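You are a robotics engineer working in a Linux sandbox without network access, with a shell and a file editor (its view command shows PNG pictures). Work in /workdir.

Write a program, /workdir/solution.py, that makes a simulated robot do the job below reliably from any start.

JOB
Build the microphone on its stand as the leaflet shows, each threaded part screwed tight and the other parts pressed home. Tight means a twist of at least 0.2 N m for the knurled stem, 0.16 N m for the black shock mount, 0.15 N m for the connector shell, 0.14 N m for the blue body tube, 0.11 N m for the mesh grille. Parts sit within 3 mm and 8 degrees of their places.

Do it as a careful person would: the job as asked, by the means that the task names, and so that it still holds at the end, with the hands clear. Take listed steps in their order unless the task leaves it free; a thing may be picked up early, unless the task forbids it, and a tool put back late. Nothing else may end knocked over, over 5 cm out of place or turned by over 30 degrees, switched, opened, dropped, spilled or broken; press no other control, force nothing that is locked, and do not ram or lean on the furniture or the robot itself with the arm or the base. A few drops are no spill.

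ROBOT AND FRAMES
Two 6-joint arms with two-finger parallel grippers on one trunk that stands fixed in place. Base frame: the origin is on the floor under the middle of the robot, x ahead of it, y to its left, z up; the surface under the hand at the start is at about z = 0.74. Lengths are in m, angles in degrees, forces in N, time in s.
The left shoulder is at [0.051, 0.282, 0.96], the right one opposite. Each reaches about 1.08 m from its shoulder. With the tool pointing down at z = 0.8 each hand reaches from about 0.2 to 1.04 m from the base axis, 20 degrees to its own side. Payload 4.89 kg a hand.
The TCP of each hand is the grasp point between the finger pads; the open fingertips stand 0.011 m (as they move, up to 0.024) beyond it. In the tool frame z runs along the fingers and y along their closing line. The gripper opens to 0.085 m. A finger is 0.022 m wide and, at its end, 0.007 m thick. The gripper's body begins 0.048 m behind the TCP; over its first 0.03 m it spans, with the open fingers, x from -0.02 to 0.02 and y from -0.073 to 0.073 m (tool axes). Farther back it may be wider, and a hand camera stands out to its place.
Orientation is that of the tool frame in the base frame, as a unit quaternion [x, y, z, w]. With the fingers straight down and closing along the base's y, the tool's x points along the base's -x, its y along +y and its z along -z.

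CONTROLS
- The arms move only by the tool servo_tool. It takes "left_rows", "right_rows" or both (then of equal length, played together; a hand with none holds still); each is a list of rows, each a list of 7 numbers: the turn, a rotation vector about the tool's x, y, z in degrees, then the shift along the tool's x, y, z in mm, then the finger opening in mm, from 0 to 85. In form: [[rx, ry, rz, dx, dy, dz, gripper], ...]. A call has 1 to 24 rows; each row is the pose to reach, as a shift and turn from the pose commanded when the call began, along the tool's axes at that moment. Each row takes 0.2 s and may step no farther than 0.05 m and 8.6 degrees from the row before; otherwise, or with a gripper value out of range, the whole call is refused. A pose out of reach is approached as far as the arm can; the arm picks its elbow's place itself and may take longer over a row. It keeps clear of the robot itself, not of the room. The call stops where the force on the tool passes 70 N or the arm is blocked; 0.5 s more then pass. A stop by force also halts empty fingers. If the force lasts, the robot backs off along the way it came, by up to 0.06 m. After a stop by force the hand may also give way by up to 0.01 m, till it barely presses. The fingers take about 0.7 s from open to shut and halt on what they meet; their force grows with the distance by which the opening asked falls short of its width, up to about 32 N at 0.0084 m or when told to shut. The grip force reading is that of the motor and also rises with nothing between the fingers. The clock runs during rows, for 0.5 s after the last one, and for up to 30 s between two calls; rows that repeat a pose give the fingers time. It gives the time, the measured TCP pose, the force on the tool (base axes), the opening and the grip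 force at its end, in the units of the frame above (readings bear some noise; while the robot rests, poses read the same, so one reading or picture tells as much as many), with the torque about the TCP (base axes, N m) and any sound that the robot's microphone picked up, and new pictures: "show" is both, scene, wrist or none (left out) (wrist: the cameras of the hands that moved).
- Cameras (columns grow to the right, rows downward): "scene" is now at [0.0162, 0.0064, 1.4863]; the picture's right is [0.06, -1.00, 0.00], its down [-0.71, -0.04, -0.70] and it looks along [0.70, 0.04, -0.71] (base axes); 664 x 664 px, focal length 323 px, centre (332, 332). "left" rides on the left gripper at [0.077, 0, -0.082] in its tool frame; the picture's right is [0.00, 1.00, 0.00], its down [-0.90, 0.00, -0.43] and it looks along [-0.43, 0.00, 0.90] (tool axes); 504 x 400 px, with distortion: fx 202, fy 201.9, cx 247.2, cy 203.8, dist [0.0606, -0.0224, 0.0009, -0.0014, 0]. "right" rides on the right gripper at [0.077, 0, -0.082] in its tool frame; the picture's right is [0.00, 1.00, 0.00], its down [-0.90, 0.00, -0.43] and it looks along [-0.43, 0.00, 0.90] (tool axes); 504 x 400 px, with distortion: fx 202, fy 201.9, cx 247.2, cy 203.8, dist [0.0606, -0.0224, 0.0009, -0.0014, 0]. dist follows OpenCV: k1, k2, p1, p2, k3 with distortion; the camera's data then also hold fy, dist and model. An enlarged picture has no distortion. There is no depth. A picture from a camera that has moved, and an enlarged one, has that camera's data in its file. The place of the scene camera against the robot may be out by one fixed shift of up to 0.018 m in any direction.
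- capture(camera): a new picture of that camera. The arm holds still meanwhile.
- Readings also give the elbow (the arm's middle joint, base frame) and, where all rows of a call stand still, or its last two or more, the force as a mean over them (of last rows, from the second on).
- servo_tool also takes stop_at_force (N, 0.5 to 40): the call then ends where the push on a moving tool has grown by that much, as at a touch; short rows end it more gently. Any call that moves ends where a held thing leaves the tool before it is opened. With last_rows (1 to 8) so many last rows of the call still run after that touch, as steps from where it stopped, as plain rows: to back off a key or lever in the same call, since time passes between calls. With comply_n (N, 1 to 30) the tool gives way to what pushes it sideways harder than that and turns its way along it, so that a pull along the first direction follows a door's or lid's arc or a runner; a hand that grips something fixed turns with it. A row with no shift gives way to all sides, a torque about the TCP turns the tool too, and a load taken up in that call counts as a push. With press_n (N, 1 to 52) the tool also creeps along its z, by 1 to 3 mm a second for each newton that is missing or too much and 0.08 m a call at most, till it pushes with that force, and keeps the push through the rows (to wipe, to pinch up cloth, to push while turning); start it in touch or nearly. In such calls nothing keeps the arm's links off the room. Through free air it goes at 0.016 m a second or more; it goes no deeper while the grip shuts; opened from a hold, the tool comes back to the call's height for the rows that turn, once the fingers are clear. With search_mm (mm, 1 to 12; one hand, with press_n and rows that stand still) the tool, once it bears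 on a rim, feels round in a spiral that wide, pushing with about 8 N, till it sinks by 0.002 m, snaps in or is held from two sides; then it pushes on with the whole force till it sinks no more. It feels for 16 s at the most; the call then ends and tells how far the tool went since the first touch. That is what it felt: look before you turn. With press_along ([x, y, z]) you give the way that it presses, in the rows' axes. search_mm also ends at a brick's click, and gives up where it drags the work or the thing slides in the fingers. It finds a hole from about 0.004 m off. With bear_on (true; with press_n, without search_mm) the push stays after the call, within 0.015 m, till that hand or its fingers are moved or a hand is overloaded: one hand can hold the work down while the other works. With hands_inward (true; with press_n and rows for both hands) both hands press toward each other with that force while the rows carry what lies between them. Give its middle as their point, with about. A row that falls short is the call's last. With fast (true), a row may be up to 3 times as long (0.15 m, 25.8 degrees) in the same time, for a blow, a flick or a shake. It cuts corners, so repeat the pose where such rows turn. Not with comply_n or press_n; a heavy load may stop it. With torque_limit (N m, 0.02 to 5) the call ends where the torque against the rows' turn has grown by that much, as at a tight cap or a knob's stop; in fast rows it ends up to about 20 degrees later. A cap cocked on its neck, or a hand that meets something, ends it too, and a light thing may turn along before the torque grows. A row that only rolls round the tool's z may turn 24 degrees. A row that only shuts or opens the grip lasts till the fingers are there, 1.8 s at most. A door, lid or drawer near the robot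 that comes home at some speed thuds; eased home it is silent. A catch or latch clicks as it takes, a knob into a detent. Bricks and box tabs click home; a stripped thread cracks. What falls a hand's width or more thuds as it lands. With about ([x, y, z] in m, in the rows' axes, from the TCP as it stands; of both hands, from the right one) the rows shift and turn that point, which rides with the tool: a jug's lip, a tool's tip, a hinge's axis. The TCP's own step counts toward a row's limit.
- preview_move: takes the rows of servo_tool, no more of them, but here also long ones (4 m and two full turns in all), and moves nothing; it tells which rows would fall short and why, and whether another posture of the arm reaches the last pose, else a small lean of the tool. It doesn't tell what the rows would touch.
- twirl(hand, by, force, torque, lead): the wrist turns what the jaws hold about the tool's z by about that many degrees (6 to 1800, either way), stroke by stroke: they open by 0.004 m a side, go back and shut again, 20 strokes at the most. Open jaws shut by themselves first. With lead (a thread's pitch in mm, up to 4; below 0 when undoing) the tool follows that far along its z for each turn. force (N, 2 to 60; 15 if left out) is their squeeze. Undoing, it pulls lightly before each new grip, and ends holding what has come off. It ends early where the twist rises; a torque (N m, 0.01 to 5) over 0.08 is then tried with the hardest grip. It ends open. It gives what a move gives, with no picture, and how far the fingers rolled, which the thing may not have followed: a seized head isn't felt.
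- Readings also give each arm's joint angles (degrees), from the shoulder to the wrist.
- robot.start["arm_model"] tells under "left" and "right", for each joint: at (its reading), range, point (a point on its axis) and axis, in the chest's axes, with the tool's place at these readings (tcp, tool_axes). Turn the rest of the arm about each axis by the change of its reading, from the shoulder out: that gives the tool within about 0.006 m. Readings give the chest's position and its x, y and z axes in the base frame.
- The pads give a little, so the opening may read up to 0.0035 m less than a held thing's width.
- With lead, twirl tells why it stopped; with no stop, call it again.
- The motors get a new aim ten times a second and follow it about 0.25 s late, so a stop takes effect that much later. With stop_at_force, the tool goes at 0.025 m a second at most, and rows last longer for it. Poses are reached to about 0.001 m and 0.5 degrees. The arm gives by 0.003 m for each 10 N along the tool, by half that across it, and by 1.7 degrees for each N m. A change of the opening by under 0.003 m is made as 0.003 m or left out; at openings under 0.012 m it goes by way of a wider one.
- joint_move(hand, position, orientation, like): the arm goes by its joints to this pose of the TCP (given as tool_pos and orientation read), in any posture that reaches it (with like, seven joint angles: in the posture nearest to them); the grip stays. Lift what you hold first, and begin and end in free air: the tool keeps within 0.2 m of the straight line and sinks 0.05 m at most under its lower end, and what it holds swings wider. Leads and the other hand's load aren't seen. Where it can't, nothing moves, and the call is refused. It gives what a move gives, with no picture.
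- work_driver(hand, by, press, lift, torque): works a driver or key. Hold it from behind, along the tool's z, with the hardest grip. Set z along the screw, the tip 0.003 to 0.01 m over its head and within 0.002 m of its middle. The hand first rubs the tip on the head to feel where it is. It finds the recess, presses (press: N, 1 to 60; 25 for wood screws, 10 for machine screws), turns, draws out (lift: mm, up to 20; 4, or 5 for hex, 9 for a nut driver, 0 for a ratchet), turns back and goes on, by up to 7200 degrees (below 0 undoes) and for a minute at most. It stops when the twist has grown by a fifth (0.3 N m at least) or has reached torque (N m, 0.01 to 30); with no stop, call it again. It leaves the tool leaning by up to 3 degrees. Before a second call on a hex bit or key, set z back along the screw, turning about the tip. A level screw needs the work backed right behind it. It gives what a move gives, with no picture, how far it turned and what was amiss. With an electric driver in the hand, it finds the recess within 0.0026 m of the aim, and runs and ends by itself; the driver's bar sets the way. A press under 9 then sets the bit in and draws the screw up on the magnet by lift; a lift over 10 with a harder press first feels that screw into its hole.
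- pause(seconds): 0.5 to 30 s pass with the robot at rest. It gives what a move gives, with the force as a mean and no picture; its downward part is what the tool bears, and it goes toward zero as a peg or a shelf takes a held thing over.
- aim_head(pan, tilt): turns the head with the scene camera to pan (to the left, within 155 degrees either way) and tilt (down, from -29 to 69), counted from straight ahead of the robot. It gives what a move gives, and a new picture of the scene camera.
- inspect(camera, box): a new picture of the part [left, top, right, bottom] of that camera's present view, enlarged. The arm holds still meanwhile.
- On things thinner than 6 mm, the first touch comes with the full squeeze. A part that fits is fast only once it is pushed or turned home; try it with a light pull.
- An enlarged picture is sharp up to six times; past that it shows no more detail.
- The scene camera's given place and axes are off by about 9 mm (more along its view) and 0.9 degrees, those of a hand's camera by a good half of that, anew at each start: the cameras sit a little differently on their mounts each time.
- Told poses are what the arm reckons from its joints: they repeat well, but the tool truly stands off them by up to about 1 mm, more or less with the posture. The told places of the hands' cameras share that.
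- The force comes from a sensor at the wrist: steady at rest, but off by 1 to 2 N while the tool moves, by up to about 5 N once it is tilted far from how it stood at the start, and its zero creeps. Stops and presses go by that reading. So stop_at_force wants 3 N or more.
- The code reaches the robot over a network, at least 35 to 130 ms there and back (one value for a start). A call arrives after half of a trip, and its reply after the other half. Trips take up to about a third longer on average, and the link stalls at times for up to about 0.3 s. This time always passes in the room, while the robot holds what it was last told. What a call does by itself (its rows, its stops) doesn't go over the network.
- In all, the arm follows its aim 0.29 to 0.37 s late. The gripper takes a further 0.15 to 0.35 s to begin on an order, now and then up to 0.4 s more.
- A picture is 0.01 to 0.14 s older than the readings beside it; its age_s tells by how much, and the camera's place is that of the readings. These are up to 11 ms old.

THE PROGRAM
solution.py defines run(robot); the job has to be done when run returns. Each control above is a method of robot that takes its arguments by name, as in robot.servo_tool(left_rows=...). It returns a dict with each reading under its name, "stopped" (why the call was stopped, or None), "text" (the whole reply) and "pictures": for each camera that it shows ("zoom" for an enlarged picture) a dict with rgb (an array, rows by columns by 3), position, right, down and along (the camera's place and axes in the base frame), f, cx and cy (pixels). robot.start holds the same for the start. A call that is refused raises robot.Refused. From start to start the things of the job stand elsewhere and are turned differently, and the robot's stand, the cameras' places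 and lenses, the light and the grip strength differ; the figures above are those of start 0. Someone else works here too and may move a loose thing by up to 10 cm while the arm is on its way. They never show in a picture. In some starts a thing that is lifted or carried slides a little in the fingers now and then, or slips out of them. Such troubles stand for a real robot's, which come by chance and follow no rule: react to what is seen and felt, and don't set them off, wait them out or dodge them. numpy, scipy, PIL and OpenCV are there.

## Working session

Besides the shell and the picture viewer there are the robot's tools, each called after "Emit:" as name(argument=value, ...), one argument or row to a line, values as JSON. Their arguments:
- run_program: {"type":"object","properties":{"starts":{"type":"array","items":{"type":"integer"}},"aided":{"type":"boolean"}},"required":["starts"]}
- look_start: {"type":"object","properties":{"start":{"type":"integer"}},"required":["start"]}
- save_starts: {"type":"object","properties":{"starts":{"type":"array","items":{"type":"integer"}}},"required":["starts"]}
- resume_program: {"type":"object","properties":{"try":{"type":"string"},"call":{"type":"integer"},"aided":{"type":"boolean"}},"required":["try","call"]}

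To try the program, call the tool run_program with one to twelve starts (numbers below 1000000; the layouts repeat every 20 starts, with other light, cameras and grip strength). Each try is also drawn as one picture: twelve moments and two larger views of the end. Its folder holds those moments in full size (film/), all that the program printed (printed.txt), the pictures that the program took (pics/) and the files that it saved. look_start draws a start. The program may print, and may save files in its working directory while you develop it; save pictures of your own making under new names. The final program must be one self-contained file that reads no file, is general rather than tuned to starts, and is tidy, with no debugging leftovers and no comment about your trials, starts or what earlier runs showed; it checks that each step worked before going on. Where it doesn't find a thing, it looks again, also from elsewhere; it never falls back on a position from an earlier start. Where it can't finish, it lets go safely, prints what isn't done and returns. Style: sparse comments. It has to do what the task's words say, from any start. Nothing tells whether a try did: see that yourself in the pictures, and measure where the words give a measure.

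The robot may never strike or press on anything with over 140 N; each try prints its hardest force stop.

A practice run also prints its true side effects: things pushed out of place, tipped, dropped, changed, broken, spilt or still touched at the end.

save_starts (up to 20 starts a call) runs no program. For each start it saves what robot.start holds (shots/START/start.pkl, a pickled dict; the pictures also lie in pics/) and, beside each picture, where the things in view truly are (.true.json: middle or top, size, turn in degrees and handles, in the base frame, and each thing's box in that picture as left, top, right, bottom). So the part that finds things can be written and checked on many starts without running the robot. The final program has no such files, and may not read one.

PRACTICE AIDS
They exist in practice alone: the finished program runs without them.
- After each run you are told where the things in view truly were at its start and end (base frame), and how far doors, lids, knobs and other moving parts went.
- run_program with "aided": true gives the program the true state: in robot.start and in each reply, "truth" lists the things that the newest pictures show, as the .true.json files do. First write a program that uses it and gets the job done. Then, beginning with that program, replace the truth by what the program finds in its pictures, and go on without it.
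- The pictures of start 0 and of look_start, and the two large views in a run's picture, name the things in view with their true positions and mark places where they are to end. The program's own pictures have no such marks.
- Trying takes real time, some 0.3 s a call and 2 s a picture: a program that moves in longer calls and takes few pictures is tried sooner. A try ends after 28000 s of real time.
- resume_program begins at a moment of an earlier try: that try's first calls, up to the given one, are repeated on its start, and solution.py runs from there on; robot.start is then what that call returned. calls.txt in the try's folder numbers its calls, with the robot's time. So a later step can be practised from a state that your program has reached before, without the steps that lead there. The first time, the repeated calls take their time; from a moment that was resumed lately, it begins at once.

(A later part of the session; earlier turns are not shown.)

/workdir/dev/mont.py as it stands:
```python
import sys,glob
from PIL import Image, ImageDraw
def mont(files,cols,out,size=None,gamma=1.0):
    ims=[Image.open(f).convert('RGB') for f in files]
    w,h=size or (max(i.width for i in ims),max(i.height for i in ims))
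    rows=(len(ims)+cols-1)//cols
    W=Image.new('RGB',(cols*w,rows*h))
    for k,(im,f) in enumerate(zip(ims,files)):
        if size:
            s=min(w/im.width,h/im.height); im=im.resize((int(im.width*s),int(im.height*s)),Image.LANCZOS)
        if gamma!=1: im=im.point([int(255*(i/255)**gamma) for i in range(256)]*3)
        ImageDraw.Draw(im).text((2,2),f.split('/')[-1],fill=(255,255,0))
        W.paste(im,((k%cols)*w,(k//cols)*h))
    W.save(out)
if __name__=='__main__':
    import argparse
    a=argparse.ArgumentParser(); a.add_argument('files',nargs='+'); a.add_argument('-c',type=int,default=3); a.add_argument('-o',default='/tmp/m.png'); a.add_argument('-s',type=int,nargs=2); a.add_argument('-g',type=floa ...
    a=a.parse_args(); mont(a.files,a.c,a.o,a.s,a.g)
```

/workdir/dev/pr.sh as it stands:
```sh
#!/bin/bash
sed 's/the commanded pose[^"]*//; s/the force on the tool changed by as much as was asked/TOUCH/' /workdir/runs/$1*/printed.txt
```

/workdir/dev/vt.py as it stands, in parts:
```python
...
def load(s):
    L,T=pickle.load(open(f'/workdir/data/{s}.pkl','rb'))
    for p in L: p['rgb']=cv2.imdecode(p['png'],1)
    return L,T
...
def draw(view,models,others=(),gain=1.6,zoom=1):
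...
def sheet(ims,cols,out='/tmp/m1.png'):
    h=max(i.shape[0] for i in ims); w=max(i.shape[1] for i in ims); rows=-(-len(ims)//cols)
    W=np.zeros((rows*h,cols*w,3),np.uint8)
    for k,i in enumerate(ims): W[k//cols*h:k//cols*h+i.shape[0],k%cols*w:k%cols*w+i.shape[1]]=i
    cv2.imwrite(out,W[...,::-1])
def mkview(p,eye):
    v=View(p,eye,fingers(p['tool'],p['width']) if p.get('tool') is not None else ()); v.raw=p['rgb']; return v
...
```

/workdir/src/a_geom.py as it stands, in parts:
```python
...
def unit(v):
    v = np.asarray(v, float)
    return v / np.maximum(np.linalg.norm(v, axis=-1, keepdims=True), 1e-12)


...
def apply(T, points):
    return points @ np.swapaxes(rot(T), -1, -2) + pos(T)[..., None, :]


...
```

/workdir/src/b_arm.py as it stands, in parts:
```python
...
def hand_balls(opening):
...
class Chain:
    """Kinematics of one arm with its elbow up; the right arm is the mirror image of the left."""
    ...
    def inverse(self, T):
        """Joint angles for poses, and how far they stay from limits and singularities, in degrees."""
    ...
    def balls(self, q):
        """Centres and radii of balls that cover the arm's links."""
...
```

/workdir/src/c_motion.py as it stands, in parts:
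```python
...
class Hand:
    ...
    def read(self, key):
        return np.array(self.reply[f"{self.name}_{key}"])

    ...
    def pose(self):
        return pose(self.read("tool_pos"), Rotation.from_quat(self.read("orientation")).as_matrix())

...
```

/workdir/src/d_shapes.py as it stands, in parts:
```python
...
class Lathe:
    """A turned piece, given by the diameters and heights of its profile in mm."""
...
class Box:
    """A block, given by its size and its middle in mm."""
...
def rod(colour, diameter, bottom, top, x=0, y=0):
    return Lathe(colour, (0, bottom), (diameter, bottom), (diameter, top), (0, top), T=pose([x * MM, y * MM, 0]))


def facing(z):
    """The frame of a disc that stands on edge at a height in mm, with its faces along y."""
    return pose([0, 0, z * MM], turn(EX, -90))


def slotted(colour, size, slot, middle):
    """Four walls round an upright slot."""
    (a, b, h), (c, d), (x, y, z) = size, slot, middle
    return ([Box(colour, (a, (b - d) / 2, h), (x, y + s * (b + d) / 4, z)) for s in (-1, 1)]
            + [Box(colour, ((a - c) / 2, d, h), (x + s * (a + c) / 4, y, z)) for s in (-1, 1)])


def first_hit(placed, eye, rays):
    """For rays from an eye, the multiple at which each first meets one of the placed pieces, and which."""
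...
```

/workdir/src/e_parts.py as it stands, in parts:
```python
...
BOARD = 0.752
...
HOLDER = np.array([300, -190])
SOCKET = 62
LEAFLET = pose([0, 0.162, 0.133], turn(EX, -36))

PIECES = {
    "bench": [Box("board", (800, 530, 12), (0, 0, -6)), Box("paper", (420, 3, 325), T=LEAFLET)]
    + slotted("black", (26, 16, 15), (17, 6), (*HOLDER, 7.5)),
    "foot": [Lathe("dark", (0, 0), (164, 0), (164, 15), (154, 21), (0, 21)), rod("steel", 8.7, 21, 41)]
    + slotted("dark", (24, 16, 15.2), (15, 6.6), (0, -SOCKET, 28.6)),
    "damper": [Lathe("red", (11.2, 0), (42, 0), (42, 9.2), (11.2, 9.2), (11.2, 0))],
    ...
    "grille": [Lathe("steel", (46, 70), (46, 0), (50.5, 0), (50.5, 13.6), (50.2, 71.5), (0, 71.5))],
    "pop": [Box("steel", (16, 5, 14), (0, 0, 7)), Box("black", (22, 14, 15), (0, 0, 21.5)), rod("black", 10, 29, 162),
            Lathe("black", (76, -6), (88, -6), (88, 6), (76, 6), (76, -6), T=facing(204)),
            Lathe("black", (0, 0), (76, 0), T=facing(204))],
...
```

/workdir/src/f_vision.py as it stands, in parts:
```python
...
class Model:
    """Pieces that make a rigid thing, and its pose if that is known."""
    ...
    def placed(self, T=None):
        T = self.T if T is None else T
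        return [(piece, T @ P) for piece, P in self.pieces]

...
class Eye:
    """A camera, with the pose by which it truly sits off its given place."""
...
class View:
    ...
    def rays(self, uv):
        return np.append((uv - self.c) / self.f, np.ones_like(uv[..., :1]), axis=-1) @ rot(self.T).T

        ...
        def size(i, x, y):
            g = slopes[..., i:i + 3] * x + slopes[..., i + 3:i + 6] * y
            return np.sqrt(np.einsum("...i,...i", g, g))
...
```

View /tmp/m1.png

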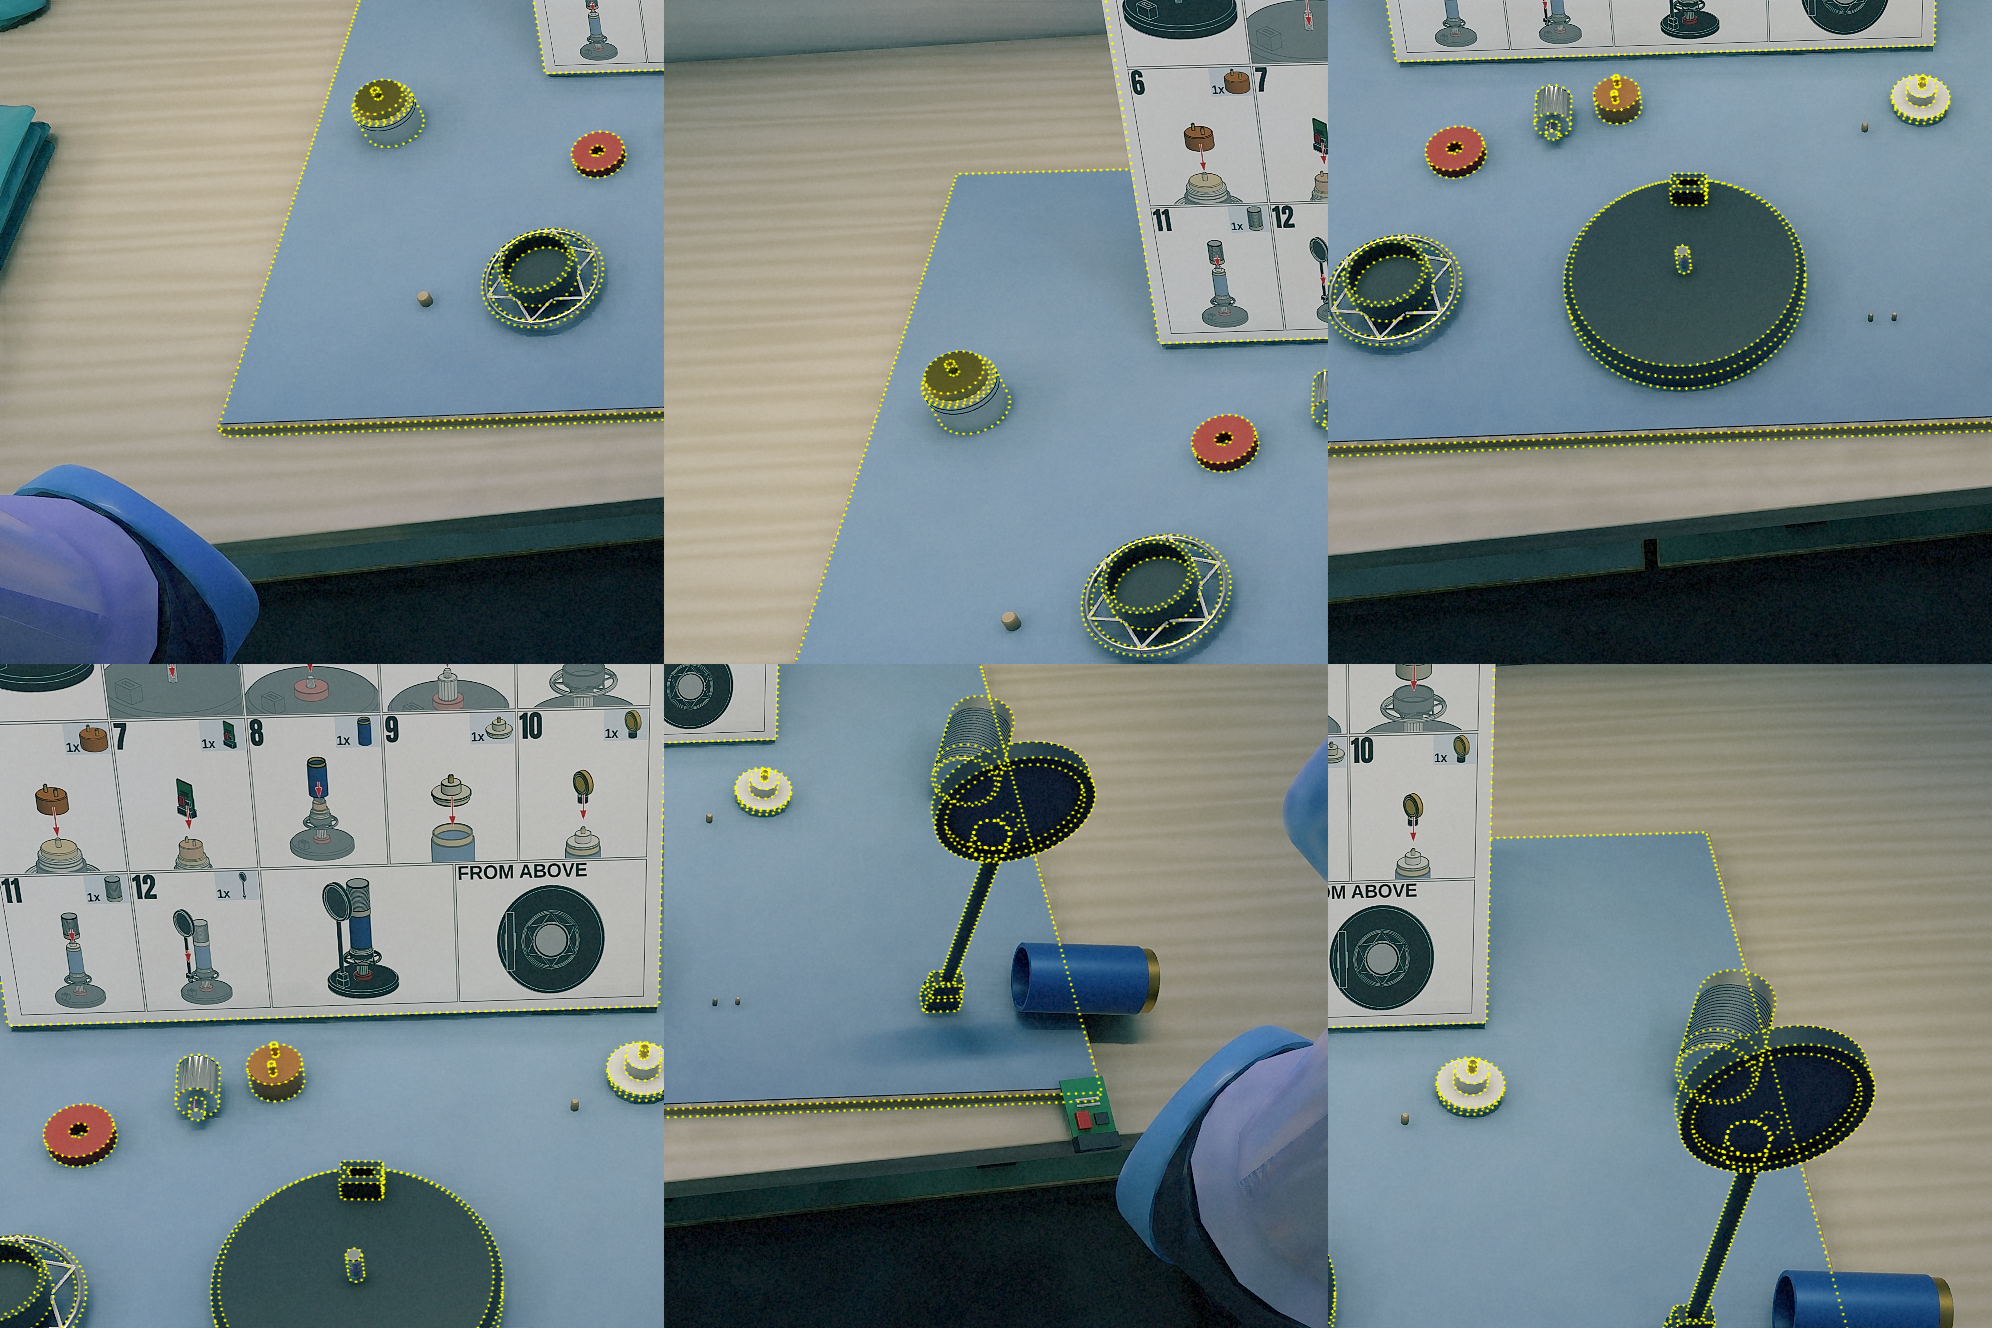

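```bash
cd /workdir; python3 - <<'E'
s=open('src/e_parts.py').read()
s=s.replace('''[Box("board", (800, 530, 12), (0, 0, -6)), Box("paper", (420, 3, 325), T=LEAFLET)]
    + slotted("black", (26, 16, 15), (17, 6), (*HOLDER, 7.5)),''','''[Box("mat", (794, 524, 1), (0, 0, -0.5)), Box("paper", (421, 3, 323), T=LEAFLET),
              Box("black", (24, 14, 15), (*HOLDER, 7.5))],''').replace("pose([0, 0.162, 0.133]","pose([0, 0.162, 0.136]")
s=s.replace('''Box("black", (22, 14, 15), (0, 0, 21.5)), rod("black", 10, 29, 162),
            Lathe("black", (76, -6), (88, -6), (88, 6), (76, 6), (76, -6), T=facing(204)),''','''Box("black", (21, 12, 14), (0, 0, 21)), rod("black", 9.5, 28, 162),
            Lathe("black", (76, -5.8), (87.5, -5.8), (87.5, 5.8), (76, 5.8), (76, -5.8), T=facing(204)),''')
open('src/e_parts.py','w').write(s)
E
cat > /tmp/t5.py <<'E'
import sys; sys.path.insert(0,'/workdir/dev')
from vt import *
P={**pickle.load(open('/workdir/data/poses.pkl','rb')),**pickle.load(open('/workdir/data/poses2.pkl','rb'))}
SE=pickle.load(open('/workdir/data/scene_eyes.pkl','rb')); HE=pickle.load(open('/workdir/data/eyes2.pkl','rb'))
L,T=load(102); eye=Eye('s'); eye.fix=SE[102]
for i,uv in ((1,(425,298)),(3,(536,127)),(3,(542,317)),(3,(566,317))):
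    v=mkview(L[i],eye); r=v.rays(np.array(uv,float)); X=pos(v.T)+r*(BOARD+.005-pos(v.T)[2])/r[2]; print(apply(inv(P[102,'bench']),X[None])/MM)
stats={}; ims=[]
for s in (100,102,107):
    L,T=load(s); ms={k:Model(PIECES[k],X) for (s2,k),X in P.items() if s2==s}; placed=[x for m in ms.values() for x in m.placed()]; owner=[k for k,m in ms.items() for x in m.pieces]
    for p in L:
        eye=Eye(''); eye.fix=SE[s] if p['cam']=='scene' else HE[s,p['cam']]; v=mkview(p,eye)
        if p['tag']=='full':
            ims.append(draw(v,[ms['bench']],zoom=2)[300:1000,200:1150]); continue
        uv=np.stack(np.meshgrid(np.arange(2,v.size[0],3),np.arange(2,v.size[1],3)),-1).reshape(-1,2)
        t,w=first_hit(placed+v.blockers,pos(v.T),v.rays(uv)); c=np.log(v.rgb[uv[:,1],uv[:,0]]+8)
        names=np.array([f'{x[0].colour}/{o}' for x,o in zip(placed,owner)]+['f','f','none'])[w]
        if (names=='mat/bench').sum()<500: continue
        ref=np.median(c[names=='mat/bench'],0); d=c-ref; F=np.column_stack([d[:,0]-d[:,2],d[:,1]-(d[:,0]+d[:,2])/2,d.mean(1)])
        if p['tag'] in('tile','foot'): print(s,p['cam'],np.exp(ref).round()-8,end=' ')
        for n in set(names):
            if (names==n).sum()>15: stats.setdefault((n,p['cam']=='scene'),[]).append(F[names==n])
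    print()
for k in sorted(stats):
    A=np.vstack(stats[k]); q=np.percentile(A,[16,50,84],axis=0); print(f'{k[0]:20s}',k[1],len(stats[k]),q[1].round(2),((q[2]-q[0])/2).round(2))
sheet(ims,2)
E
time python3 /tmp/t5.py
```

```text
[[-269.506 -163.426    5.235]]
[[149.715 -14.991   5.202]]
[[ 141.824 -184.541    5.177]]
[[ 158.046 -185.23     5.174]]
100 scene [ 83. 108. 136.] 100 scene [ 86. 111. 139.] 100 scene [ 78. 103. 131.] 100 scene [ 86. 111. 137.] 100 scene [ 73.  98. 122.] 100 scene [ 79. 104. 128.] 100 left [ 73. 101. 129.] 100 left [ 85. 113. 138.] 100 left [ 81. 109. 136.] 100 left [ 69.  97. 125.] 100 left [ 68.  96. 125.] 100 left [ 81. 109. 131.] 100 right [ 58.  82. 106.] 100 right [ 64.  88. 111.] 100 right [ 63.  87. 111.] 100 right [ 56.  80. 104.] 100 right [ 65.  91. 118.] 100 right [ 59.  87. 110.] 
102 scene [ 83. 111. 135.] 102 scene [ 85. 113. 137.] 102 scene [ 79. 107. 129.] 102 scene [ 85. 113. 135.] 102 scene [ 75. 102. 122.] 102 scene [ 78. 106. 126.] 102 left [ 67.  93. 110.] 102 left [ 73.  97. 112.] 102 left [ 84. 111. 128.] 102 left [ 71.  97. 114.] 102 left [ 77. 100. 115.] 102 left [ 69.  92. 104.] 102 right [ 68.  89. 105.] 102 right [ 76.  98. 114.] 102 right [ 76.  97. 113.] 102 right [ 68.  89. 105.] 102 right [ 71.  92. 108.] 102 right [ 74.  94. 107.] 
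107 scene [ 67.  92. 107.] 107 scene [ 70.  96. 109.] 107 scene [ 64.  88. 102.] 107 scene [ 72.  97. 109.] 107 scene [59. 84. 95.] 107 scene [62. 87. 97.] 107 left [59. 86. 96.] 107 left [ 66.  92. 101.] 107 left [ 61.  89. 100.] 107 left [50. 75. 85.] 107 left [53. 80. 93.] 107 left [62. 88. 96.] 107 right [59. 81. 92.] 107 right [68. 90. 98.] 107 right [67. 88. 97.] 107 right [57. 78. 90.] 107 right [63. 85. 97.] 107 right [61. 84. 94.] 
black/bench          True 4 [-0.22  0.03 -1.78] [0.13 0.08 0.38]
black/capsule        False 3 [ 1.58  0.31 -0.78] [0.73 0.23 0.43]
black/capsule        True 3 [-0.19  0.1  -1.44] [0.3  0.05 0.57]
black/mount          False 6 [-0.02  0.09 -1.57] [0.23 0.11 0.52]
black/mount          True 10 [ 0.01  0.16 -1.15] [0.15 0.07 0.52]
black/pop            True 6 [-0.17 -0.07 -1.95] [0.18 0.11 0.41]
blue/tube            False 4 [-1.06 -0.03 -1.03] [0.18 0.1  0.25]
blue/tube            True 4 [-1.17  0.14 -0.86] [0.32 0.05 0.26]
copper/transformer   False 13 [ 1.37  0.06 -0.95] [0.61 0.05 0.34]
copper/transformer   True 8 [ 1.6   0.07 -0.54] [0.59 0.04 0.46]
cream/capsule        False 1 [ 1.28  0.18 -0.74] [1.02 0.21 0.47]
cream/capsule        True 3 [ 0.59 -0.01 -0.  ] [0.22 0.07 0.36]
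cream/deck           False 6 [ 0.21  0.03 -0.03] [0.2  0.06 0.3 ]
cream/deck           True 8 [ 0.55 -0.01  0.41] [0.14 0.04 0.44]
dark/foot            False 36 [ 0.04  0.14 -0.88] [0.3  0.06 0.57]
dark/foot            True 10 [-0.08  0.16 -1.07] [0.11 0.02 0.15]
dark/pcb             False 4 [ 0.03  0.17 -1.  ] [0.09 0.04 0.31]
dark/pcb             True 1 [ 0.09  0.13 -0.74] [0.06 0.05 0.42]
f                    False 45 [-0.09  0.06 -1.31] [0.17 0.08 0.88]
gold/capsule         False 1 [ 1.24  0.16 -0.61] [1.03 0.23 0.46]
gold/capsule         True 3 [ 0.75  0.21 -0.93] [0.54 0.2  0.51]
gold/deck            False 6 [ 1.14  0.25 -0.67] [0.45 0.1  0.35]
gold/shell           False 6 [ 1.06  0.27 -1.11] [0.24 0.06 0.33]
gold/shell           True 6 [ 1.49  0.39 -0.81] [0.28 0.07 0.19]
gold/transformer     False 7 [ 1.46  0.17 -1.05] [0.36 0.1  0.4 ]
gold/transformer     True 4 [ 1.74  0.12 -0.85] [0.28 0.08 0.3 ]
gold/tube            False 4 [ 1.06  0.23 -0.78] [0.58 0.14 0.94]
gold/tube            True 4 [ 0.59  0.22 -1.09] [0.5  0.15 0.76]
green/pcb            False 2 [-0.21  0.66 -1.07] [0.34 0.35 0.36]
green/pcb            True 1 [-0.05  0.51 -0.5 ] [0.25 0.22 0.18]
mat/bench            False 76 [ 0.  0. -0.] [0.2  0.05 0.3 ]
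mat/bench            True 18 [ 0.  0. -0.] [0.05 0.01 0.1 ]
none                 False 41 [ 0.57  0.04 -0.23] [0.3  0.07 0.6 ]
none                 True 18 [ 0.62  0.02 -0.1 ] [0.38 0.05 1.  ]
paper/bench          False 7 [ 0.53 -0.07  0.38] [0.24 0.08 0.78]
paper/bench          True 18 [ 0.44 -0.03  0.31] [0.09 0.04 0.4 ]
red/damper           False 12 [ 1.52 -0.55 -1.07] [0.26 0.06 0.37]
red/damper           True 8 [ 1.57 -0.5  -0.54] [0.41 0.09 0.55]
steel/foot           False 36 [ 0.27  0.03 -0.41] [0.37 0.06 0.63]
steel/foot           True 7 [-0.16  0.05 -0.9 ] [0.39 0.08 0.57]
steel/grille         False 8 [-0.04  0.04 -0.66] [0.3  0.04 0.37]
steel/grille         True 5 [ 0.08  0.07 -0.54] [0.31 0.04 0.31]
steel/mount          False 8 [ 0.16  0.05 -0.48] [0.39 0.08 0.65]
steel/mount          True 10 [ 0.28  0.03 -0.28] [0.29 0.06 0.44]
steel/shell          False 7 [ 0.04  0.09 -0.62] [0.45 0.07 0.44]
steel/shell          True 6 [ 0.03  0.1  -0.48] [0.28 0.03 0.16]
steel/stem           False 7 [ 0.06  0.04 -0.57] [0.33 0.07 0.47]
steel/stem           True 5 [ 0.18  0.05 -0.45] [0.28 0.05 0.4 ]
real	0m4.532s
user	0m4.457s
sys	0m0.203s
```

View /tmp/m1.png

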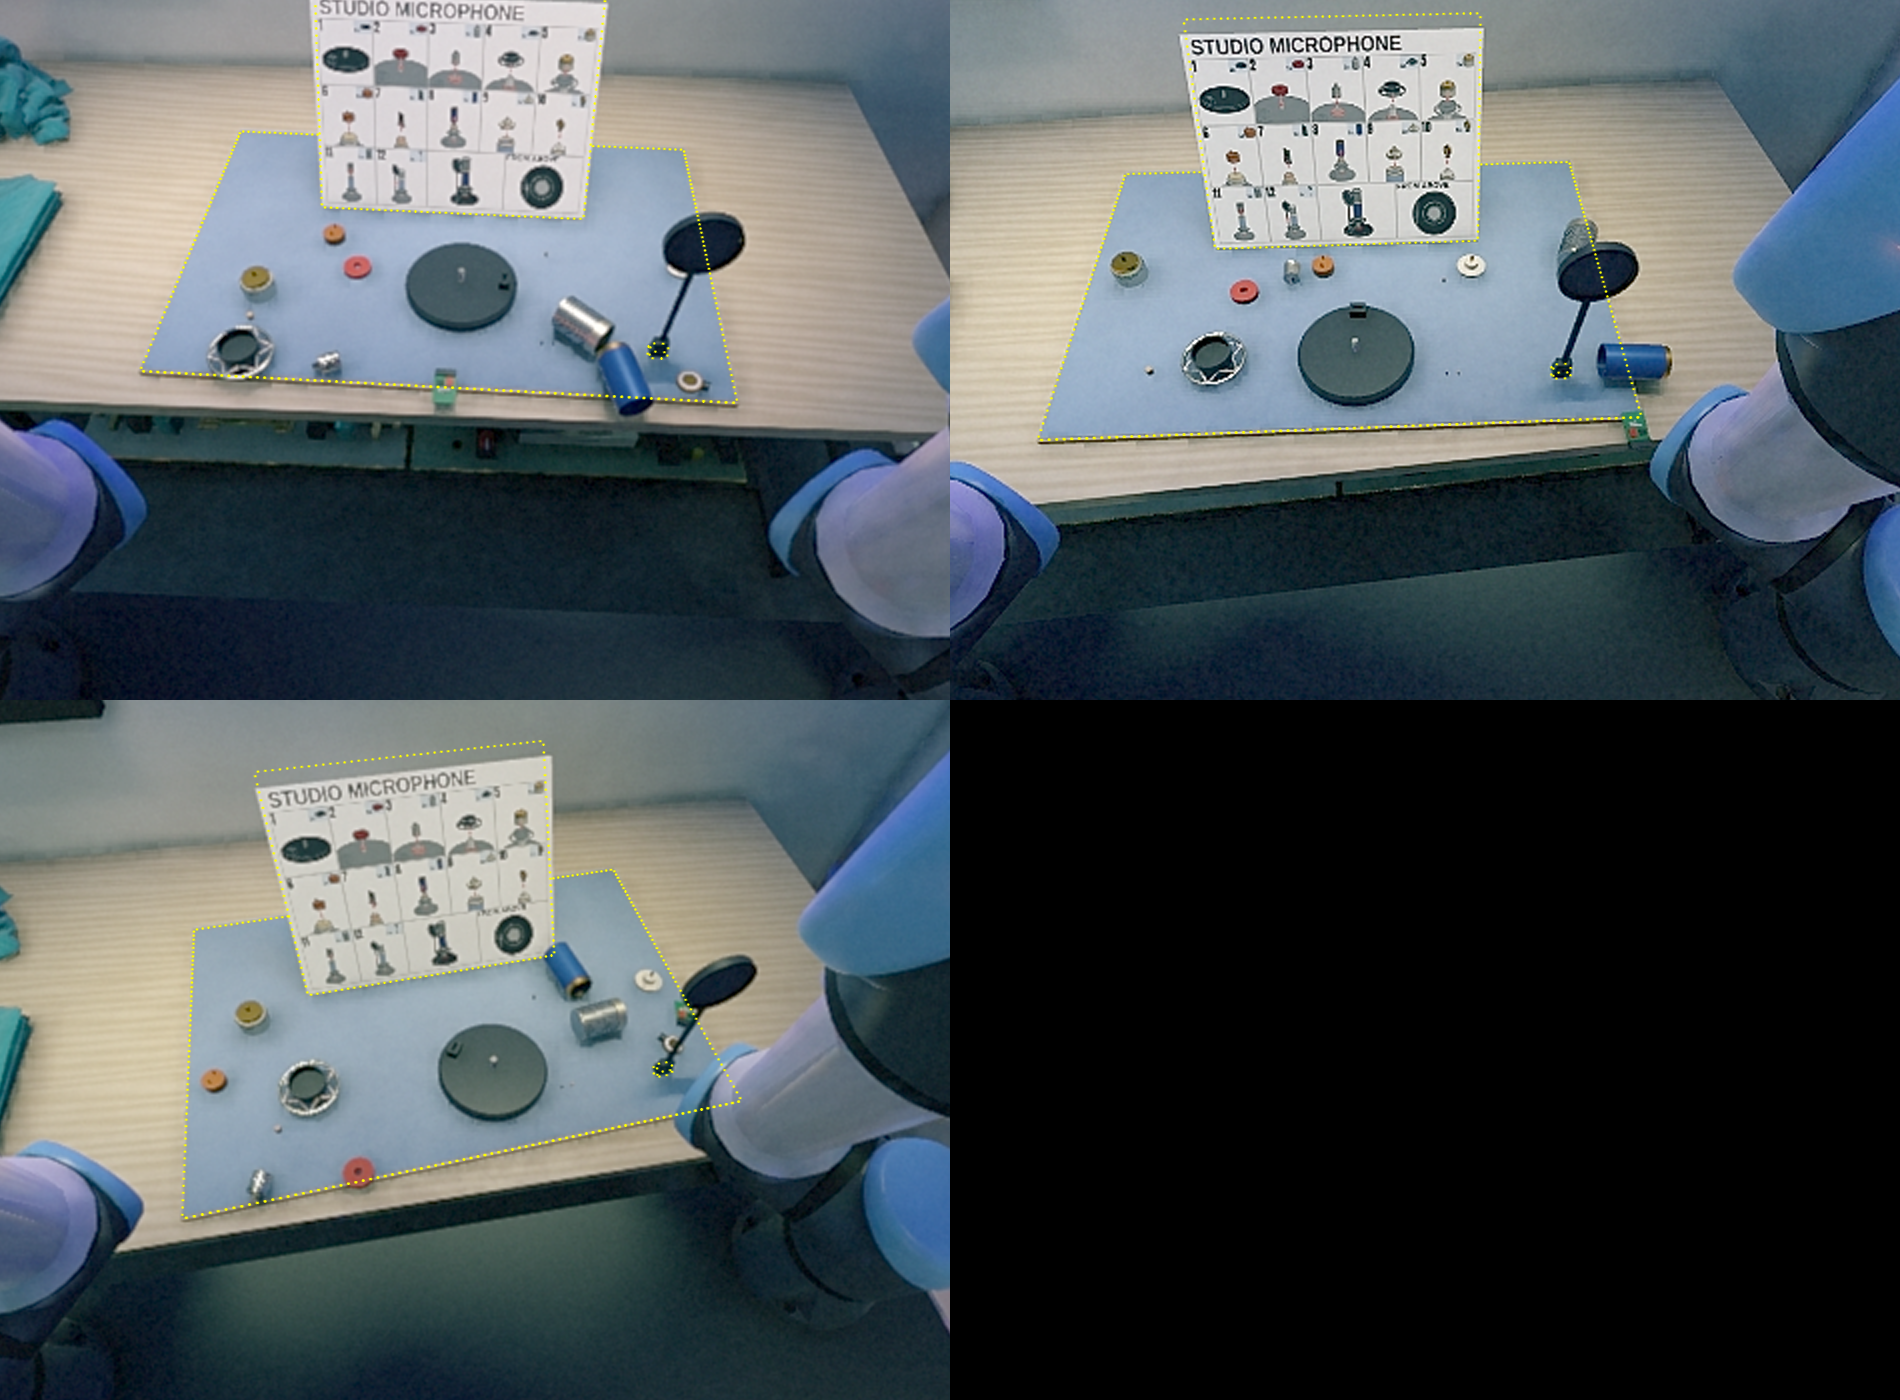

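```bash
cd /workdir; cat > /tmp/t6.py <<'E'
import sys; sys.path.insert(0,'/workdir/dev')
from vt import *
s=pickle.load(open('/workdir/shots/7/start.pkl','rb')); ch=Chain(s['arm_model']['left'],np.array(s['chest position']))
eye=np.array([.0162,.0064,1.4863]); G=np.array([[x,y,.76] for x in np.arange(.22,.95,.02) for y in np.arange(0,.56,.02)]); w=unit(G-eye)
res=[]
for x in np.arange(.2,.6,.05):
  for y in np.arange(.35,.8,.05):
    for z in (1.12,1.2,1.3):
        T=pose([x,y,z],DOWN); q,sl=ch.inverse(T)
        if sl<10: continue
        c,r=ch.balls(q); hb=hand_balls(.085); c=np.vstack([c,apply(T,hb[:,:3])]); r=np.append(r,hb[:,3])
        to=c-eye; d2=np.sum(to*to,1)[:,None]-(to@w.T)**2
        res.append(((d2<r[:,None]**2).any(0).mean().round(3),round(x,2),round(y,2),z,q.round()))
res.sort(key=lambda r:r[0])
for r in res[:14]+[r for r in res if r[2]>=.55][:8]+[r for r in res if r[1:4]==(.35,.6,1.12)]: print(r)
E
python3 /tmp/t6.py
```

```text
(np.float64(0.0), np.float64(0.4), np.float64(0.35), 1.12, array([-11., -24., 112.,  88.,  90., -11.]))
(np.float64(0.0), np.float64(0.4), np.float64(0.35), 1.2, array([-11., -22.,  99.,  77.,  90., -11.]))
(np.float64(0.0), np.float64(0.4), np.float64(0.35), 1.3, array([-11., -18.,  81.,  63.,  90., -11.]))
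(np.float64(0.0), np.float64(0.45), np.float64(0.35), 1.12, array([-10., -16., 107.,  91.,  90., -10.]))
(np.float64(0.0), np.float64(0.45), np.float64(0.35), 1.2, array([-10., -15.,  95.,  79.,  90., -10.]))
(np.float64(0.001), np.float64(0.35), np.float64(0.35), 1.12, array([-13., -32., 116.,  84.,  90., -13.]))
(np.float64(0.001), np.float64(0.35), np.float64(0.35), 1.2, array([-13., -29., 103.,  73.,  90., -13.]))
(np.float64(0.001), np.float64(0.35), np.float64(0.35), 1.3, array([-13., -24.,  84.,  60.,  90., -13.]))
(np.float64(0.004), np.float64(0.45), np.float64(0.35), 1.3, array([-10., -11.,  76.,  65.,  90., -10.]))
(np.float64(0.005), np.float64(0.3), np.float64(0.35), 1.12, array([-16., -40., 119.,  79.,  90., -16.]))
(np.float64(0.005), np.float64(0.3), np.float64(0.35), 1.2, array([-16., -37., 106.,  69.,  90., -16.]))
(np.float64(0.005), np.float64(0.3), np.float64(0.35), 1.3, array([-16., -31.,  87.,  57.,  90., -16.]))
(np.float64(0.005), np.float64(0.5), np.float64(0.35), 1.12, array([ -8.,  -9., 102.,  93.,  90.,  -8.]))
(np.float64(0.005), np.float64(0.5), np.float64(0.35), 1.2, array([-8., -8., 89., 81., 90., -8.]))
(np.float64(0.033), np.float64(0.2), np.float64(0.75), 1.3, array([-89., -16.,  80.,  64.,  90., -89.]))
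(np.float64(0.036), np.float64(0.2), np.float64(0.75), 1.2, array([-89., -21.,  98.,  78.,  90., -89.]))
(np.float64(0.038), np.float64(0.2), np.float64(0.75), 1.12, array([-89., -22., 111.,  89.,  90., -89.]))
(np.float64(0.04), np.float64(0.2), np.float64(0.7), 1.3, array([-89., -22.,  83.,  61.,  90., -89.]))
(np.float64(0.046), np.float64(0.25), np.float64(0.75), 1.3, array([-81., -13.,  78.,  65.,  90., -81.]))
(np.float64(0.049), np.float64(0.25), np.float64(0.75), 1.12, array([-81., -19., 109.,  90.,  90., -81.]))
(np.float64(0.049), np.float64(0.25), np.float64(0.75), 1.2, array([-81., -17.,  96.,  79.,  90., -81.]))
(np.float64(0.052), np.float64(0.25), np.float64(0.7), 1.3, array([-79., -19.,  82.,  63.,  90., -79.]))
(np.float64(0.08), np.float64(0.35), np.float64(0.6), 1.12, array([-55., -25., 112.,  88.,  90., -55.]))
```

```bash
cd /workdir; python3 dev/mont.py /tmp/d100/00* /tmp/d102/00* /tmp/d107/00* -c 3 -g 0.6 -o /tmp/m1.png
```

```text
(no output)
```

View /tmp/m1.png

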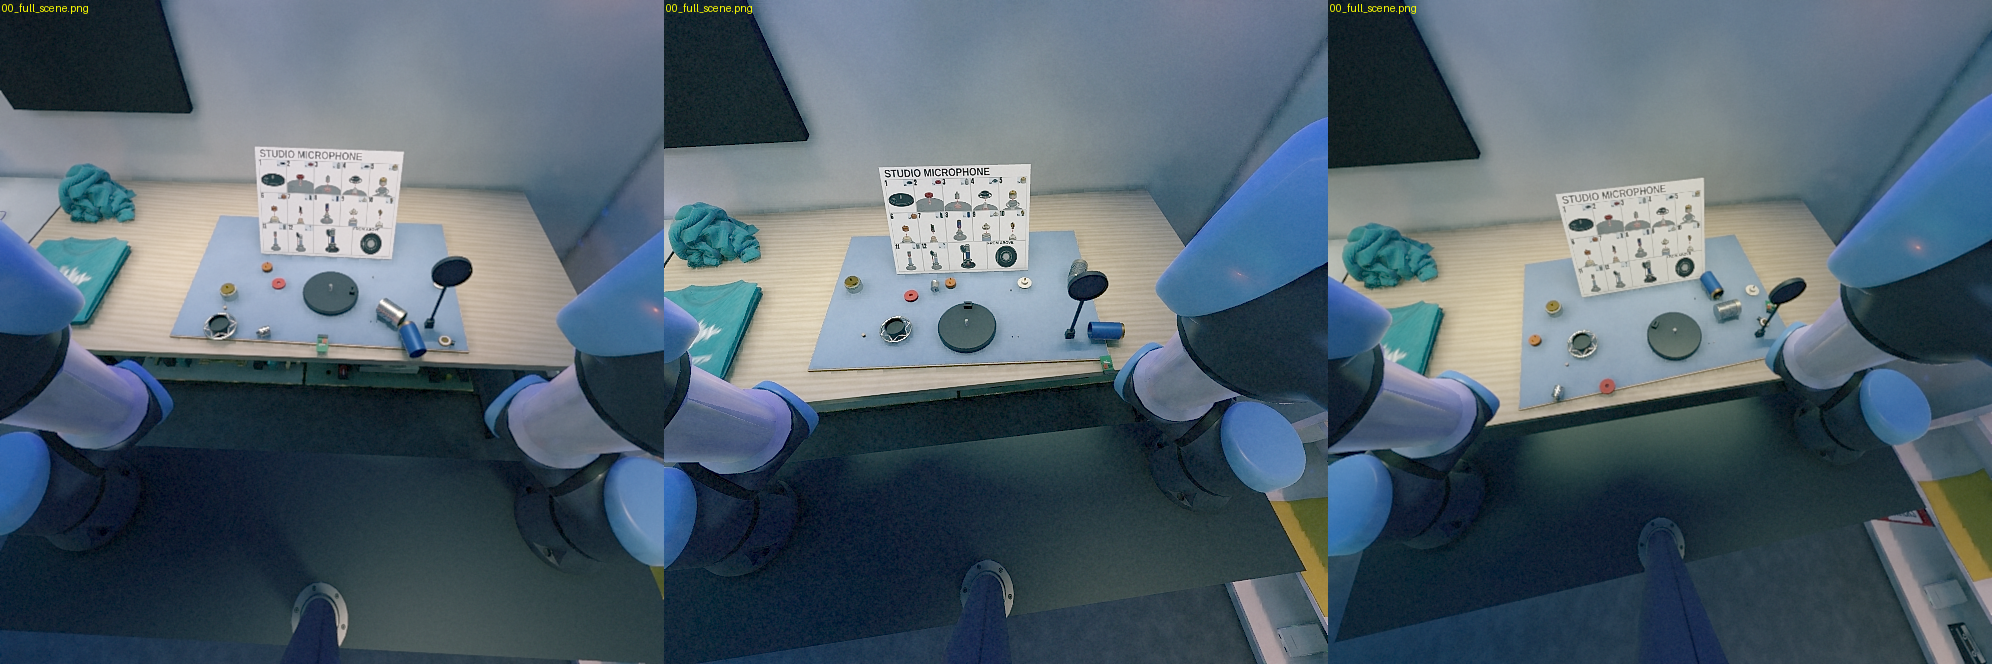

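```bash
cd /workdir; cat > /tmp/t7.py <<'E'
import sys; sys.path.insert(0,'/workdir/dev')
from vt import *
P=pickle.load(open('/workdir/data/poses2.pkl','rb')); SE=pickle.load(open('/workdir/data/scene_eyes.pkl','rb'))
for s,pts in ((100,[(525,193,.74),(135,180,.74),(130,245,.74),(95,322,.74),(135,218,.74),(570,250,None),(150,352,.74),(480,367,.74)]),(107,[(476,200,.74),(113,305,.74),(510,200,None)])):
  L,T=load(s); eye=Eye('s'); eye.fix=SE[s]; v=mkview(L[0],eye); B=inv(P[s,'bench'])
  for u,w,z in pts:
    r=rot(B)@v.rays(np.array([u,w],float)); o=apply(B,pos(v.T)[None])[0]
    X=o+r*((z-BOARD-o[2])/r[2] if z else (.5-o[1])/r[1]); print(s,u,w,X)
  print('robot',pos(B))
E
python3 /tmp/t7.py; python3 - <<'E'
import json,numpy as np
for s in range(20):
    d=json.load(open(f'/workdir/shots/{s}/pics/000_scene.true.json'))['things']
    print(s,[(t['name'][-5:],t['centre'][:2],t['yaw']) for t in d if 'work' in t['name'] or 'foot' in t['name'] or 'leaf' in t['name']],len(d))
E
```

```text
100 525 193 [ 0.759  0.499 -0.012]
100 135 180 [-0.809  0.485 -0.012]
100 130 245 [-0.665  0.097 -0.012]
100 95 322 [-0.628 -0.225 -0.012]
100 135 218 [-0.708  0.242 -0.012]
100 570 250 [ 1.097  0.5   -0.283]
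100 150 352 [-0.437 -0.311 -0.012]
100 480 367 [ 0.424 -0.301 -0.012]
robot [ 0.049 -0.715 -0.752]
107 476 200 [ 0.799  0.43  -0.012]
107 113 305 [-0.659  0.144 -0.012]
107 510 200 [ 1.066  0.5   -0.09 ]
robot [-0.098 -0.521 -0.752]
0 [(' foot', [0.625, 0.012], -5.0), ('board', [0.718, 0.035], -91.0), ('aflet', [0.88, 0.031], -91.0)] 14
1 [(' foot', [0.514, 0.001], -91.0), ('aflet', [0.787, -0.022], -92.0), ('board', [0.625, -0.018], -92.0)] 14
2 [(' foot', [0.486, 0.003], 83.0), ('aflet', [0.799, -0.002], -94.0), ('board', [0.638, 0.009], -94.0)] 14
3 [(' foot', [0.51, 0.07], -9.0), ('board', [0.702, 0.049], -90.0), ('aflet', [0.864, 0.05], -90.0)] 14
4 [(' foot', [0.782, -0.023], -89.0), ('board', [0.857, -0.022], -89.0)] 13
5 [(' foot', [0.493, 0.03], -92.0), ('aflet', [0.729, 0.023], -92.0), ('board', [0.568, 0.028], -92.0)] 14
6 [(' foot', [0.535, -0.111], -91.0), ('aflet', [0.772, -0.115], -91.0), ('board', [0.61, -0.112], -91.0)] 14
7 [(' foot', [0.392, -0.123], 147.0), ('aflet', [0.69, -0.058], -87.0), ('board', [0.528, -0.068], -87.0)] 14
8 [(' foot', [0.394, -0.16], 72.0), ('aflet', [0.69, -0.153], -87.0), ('board', [0.528, -0.162], -87.0)] 14
9 [(' foot', [0.623, 0.04], -90.0), ('board', [0.698, 0.04], -90.0), ('aflet', [0.86, 0.04], -90.0)] 14
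10 [(' foot', [0.494, -0.014], 109.0), ('aflet', [0.819, -0.011], -89.0), ('board', [0.657, -0.013], -89.0)] 14
11 [(' foot', [0.491, -0.135], 94.0), ('aflet', [0.71, -0.16], -90.0), ('board', [0.548, -0.16], -90.0)] 14
12 [(' foot', [0.629, -0.047], -90.0), ('aflet', [0.866, -0.047], -90.0), ('board', [0.704, -0.047], -90.0)] 14
13 [(' foot', [0.614, 0.048], -108.0), ('board', [0.666, 0.036], -90.0), ('aflet', [0.828, 0.037], -90.0)] 14
14 [(' foot', [0.489, -0.12], 95.0), ('board', [0.676, -0.107], -90.0)] 13
15 [(' foot', [0.482, 0.038], -89.0), ('aflet', [0.718, 0.042], -89.0), ('board', [0.557, 0.04], -89.0)] 14
16 [(' foot', [0.404, -0.018], -2.0), ('aflet', [0.735, -0.054], -92.0), ('board', [0.573, -0.048], -92.0)] 14
17 [(' foot', [0.361, -0.115], -179.0), ('aflet', [0.72, -0.063], -90.0), ('board', [0.558, -0.063], -90.0)] 14
18 [(' foot', [0.584, -0.002], -90.0), ('board', [0.659, -0.002], -90.0), ('aflet', [0.82, -0.003], -90.0)] 14
19 [(' foot', [0.607, 0.07], -174.0), ('aflet', [0.81, -0.01], -90.0), ('board', [0.648, -0.01], -90.0)] 14
```

```bash
cd /workdir
for r in 023 024 032 033 034; do echo == $r; dev/pr.sh $r | grep -v truth | cut -c1-330 | tail -14; done
```

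```text
== 023
  File "solution.py", line 12, in run
    for az in (170,90): print(view(L,P,.15,az,8)); zoom(L,P,.03)
                                                   ~~~~^^^^^^^^^
  File "/workdir/dev/exp.py", line 42, in zoom
    return h.robot.inspect(camera=h.name,box=[int(x) for x in (max(0,u-w*1.26),max(0,v-w),min(504,u+w*1.26),min(400,v+w))])
           ~~~~~~~~~~~~~~~^^^^^^^^^^^^^^^^^^^^^^^^^^^^^^^^^^^^^^^^^^^^^^^^^^^^^^^^^^^^^^^^^^^^^^^^^^^^^^^^^^^^^^^^^^^^^^^^^
           ~~~~~~~~~~~~^^
Refused: -29 is not a number from 0 to 504
== 024
twirl t=998.4 p=[0.5844, -0.0017, 0.937] F=[1.1, -0.9, 1.5] T=[0.14, 0.16, 0.0] w=0.0709 f=0.1 j6=27.0 ['fingers rolled: 350.0', 'strokes: 5', 'stopped: the twist at the wrist rose to the torque asked for']
CALL 18
lim 0.1 stopped=True dj=0.6 tz=-0.15 yaw=-17.0 z=[0.853, 0.941] foot=-90.0 f=37.8 []
lim 0.15 stopped=True dj=0.5 tz=-0.15 yaw=-17.0 z=[0.853, 0.941] foot=-90.0 f=38.0 []
lim 0.2 stopped=True dj=0.8 tz=-0.05 yaw=-17.0 z=[0.853, 0.94] foot=-90.0 f=38.0 []
lim 0.25 stopped=True dj=1.4 tz=-0.04 yaw=-18.0 z=[0.853, 0.94] foot=-90.0 f=37.8 []
lim 0.3 stopped=True dj=1.1 tz=-0.03 yaw=-18.0 z=[0.853, 0.94] foot=-90.0 f=38.1 []
lim 0.4 stopped=True dj=1.5 tz=0.0 yaw=-18.0 z=[0.853, 0.941] foot=-90.0 f=37.7 []
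lim 0.5 stopped=True dj=2.2 tz=-0.05 yaw=-18.0 z=[0.853, 0.94] foot=-90.0 f=37.8 []
lim 0.6 stopped=True dj=2.7 tz=-0.04 yaw=-18.0 z=[0.853, 0.94] foot=-90.0 f=37.8 []
lim 0.7 stopped=True dj=4.4 tz=0.08 yaw=-19.0 z=[0.853, 0.941] foot=-90.0 f=38.0 []
lim 0.8 stopped=True dj=8.1 tz=-0.18 yaw=-23.0 z=[0.853, 0.941] foot=-90.0 f=37.3 []
lim 1.0 stopped=True dj=13.4 tz=0.11 yaw=-27.0 z=[0.853, 0.94] foot=-90.0 f=37.6 []
lim 1.2 stopped=False dj=22.8 tz=0.65 yaw=-30.0 z=[0.853, 0.941] foot=-91.0 f=37.7 []
== 032
  File "solution.py", line 10, in run
    print(view(L,Q,.14,-90,10)); zoom(L,Q,.03)
                                 ~~~~^^^^^^^^^
  File "/workdir/dev/exp.py", line 42, in zoom
    return h.robot.inspect(camera=h.name,box=[int(x) for x in (max(0,u-w*1.26),max(0,v-w),min(504,u+w*1.26),min(400,v+w))])
           ~~~~~~~~~~~~~~~^^^^^^^^^^^^^^^^^^^^^^^^^^^^^^^^^^^^^^^^^^^^^^^^^^^^^^^^^^^^^^^^^^^^^^^^^^^^^^^^^^^^^^^^^^^^^^^^^
           ~~~~~~~~~~~~^^
Refused: 566 is not a number from 0 to 504
== 033
  hop [-0.9  0. ] landed [-0.2 -0.4 -0.7] S [-0.3 -0.7  1.1]
  hop [-0.9  0. ] landed [-0.2 -0.5 -1. ] S [-0.9 -1.2  0.6]
  hop [-0.9  0. ] landed [-0.3 -0.5  0.5] S [ 0.3 -0.3  0.5]
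  hop [-0.9  0.1] landed [-0.5 -0.2  0.6] S [-0.3 -1.5  0.5]
 t=1219.6 p=[0.5834, -0.0012, 1.0048] F=[-0.3, -1.5, 0.5] T=[0.0, -0.1, 0.02] w=0.0089 f=38.1 j6=-62.7 ["stopped in row 10 (left hand): TOUCH; "]
Traceback (most recent call last):
  File "solution.py", line 7, in run
    assert ok
           ^^
AssertionError
== 034
twirl t=1329.5 p=[0.5835, -0.0015, 1.0008] F=[-0.6, 0.0, -0.4] T=[0.03, -0.09, 0.0] w=0.0739 f=0.0 j6=-18.1 ['fingers rolled: 720.0', 'strokes: 6']
twirl t=1367.9 p=[0.5834, -0.0015, 1.0005] F=[-1.0, 0.4, 0.9] T=[-0.03, -0.15, 0.01] w=0.0739 f=0.0 j6=-3.7 ['fingers rolled: 335.0', 'strokes: 5', 'stopped: the twist at the wrist rose to the torque asked for']
lim 0.05 stopped=True dj=-0.7 tz=-0.12 yaw=177.0 z=[0.933, 1.005] foot=-90.0 f=37.7 []
lim 0.1 stopped=True dj=-0.7 tz=-0.11 yaw=176.0 z=[0.933, 1.005] foot=-90.0 f=37.6 []
lim 0.15 stopped=True dj=-1.1 tz=-0.13 yaw=175.0 z=[0.933, 1.005] foot=-90.0 f=38.0 []
lim 0.2 stopped=True dj=-4.3 tz=0.07 yaw=171.0 z=[0.933, 1.005] foot=-90.0 f=37.5 []
lim 0.25 stopped=True dj=-8.2 tz=0.09 yaw=163.0 z=[0.933, 1.005] foot=-90.0 f=38.0 []
lim 0.3 stopped=True dj=-0.4 tz=-0.02 yaw=163.0 z=[0.933, 1.005] foot=-90.0 f=38.4 []
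lim 0.4 stopped=True dj=-0.5 tz=-0.01 yaw=163.0 z=[0.933, 1.005] foot=-90.0 f=38.3 []
lim 0.5 stopped=True dj=-1.0 tz=-0.08 yaw=162.0 z=[0.933, 1.005] foot=-90.0 f=37.5 []
lim 0.6 stopped=True dj=-1.3 tz=0.09 yaw=162.0 z=[0.933, 1.005] foot=-90.0 f=38.1 []
lim 0.7 stopped=True dj=-2.2 tz=0.05 yaw=161.0 z=[0.933, 1.005] foot=-90.0 f=38.1 []
lim 0.8 stopped=True dj=-5.7 tz=-0.07 yaw=158.0 z=[0.933, 1.005] foot=-90.0 f=37.8 []
lim 1.0 stopped=True dj=-11.4 tz=0.0 yaw=153.0 z=[0.933, 1.005] foot=-91.0 f=38.0 []
```

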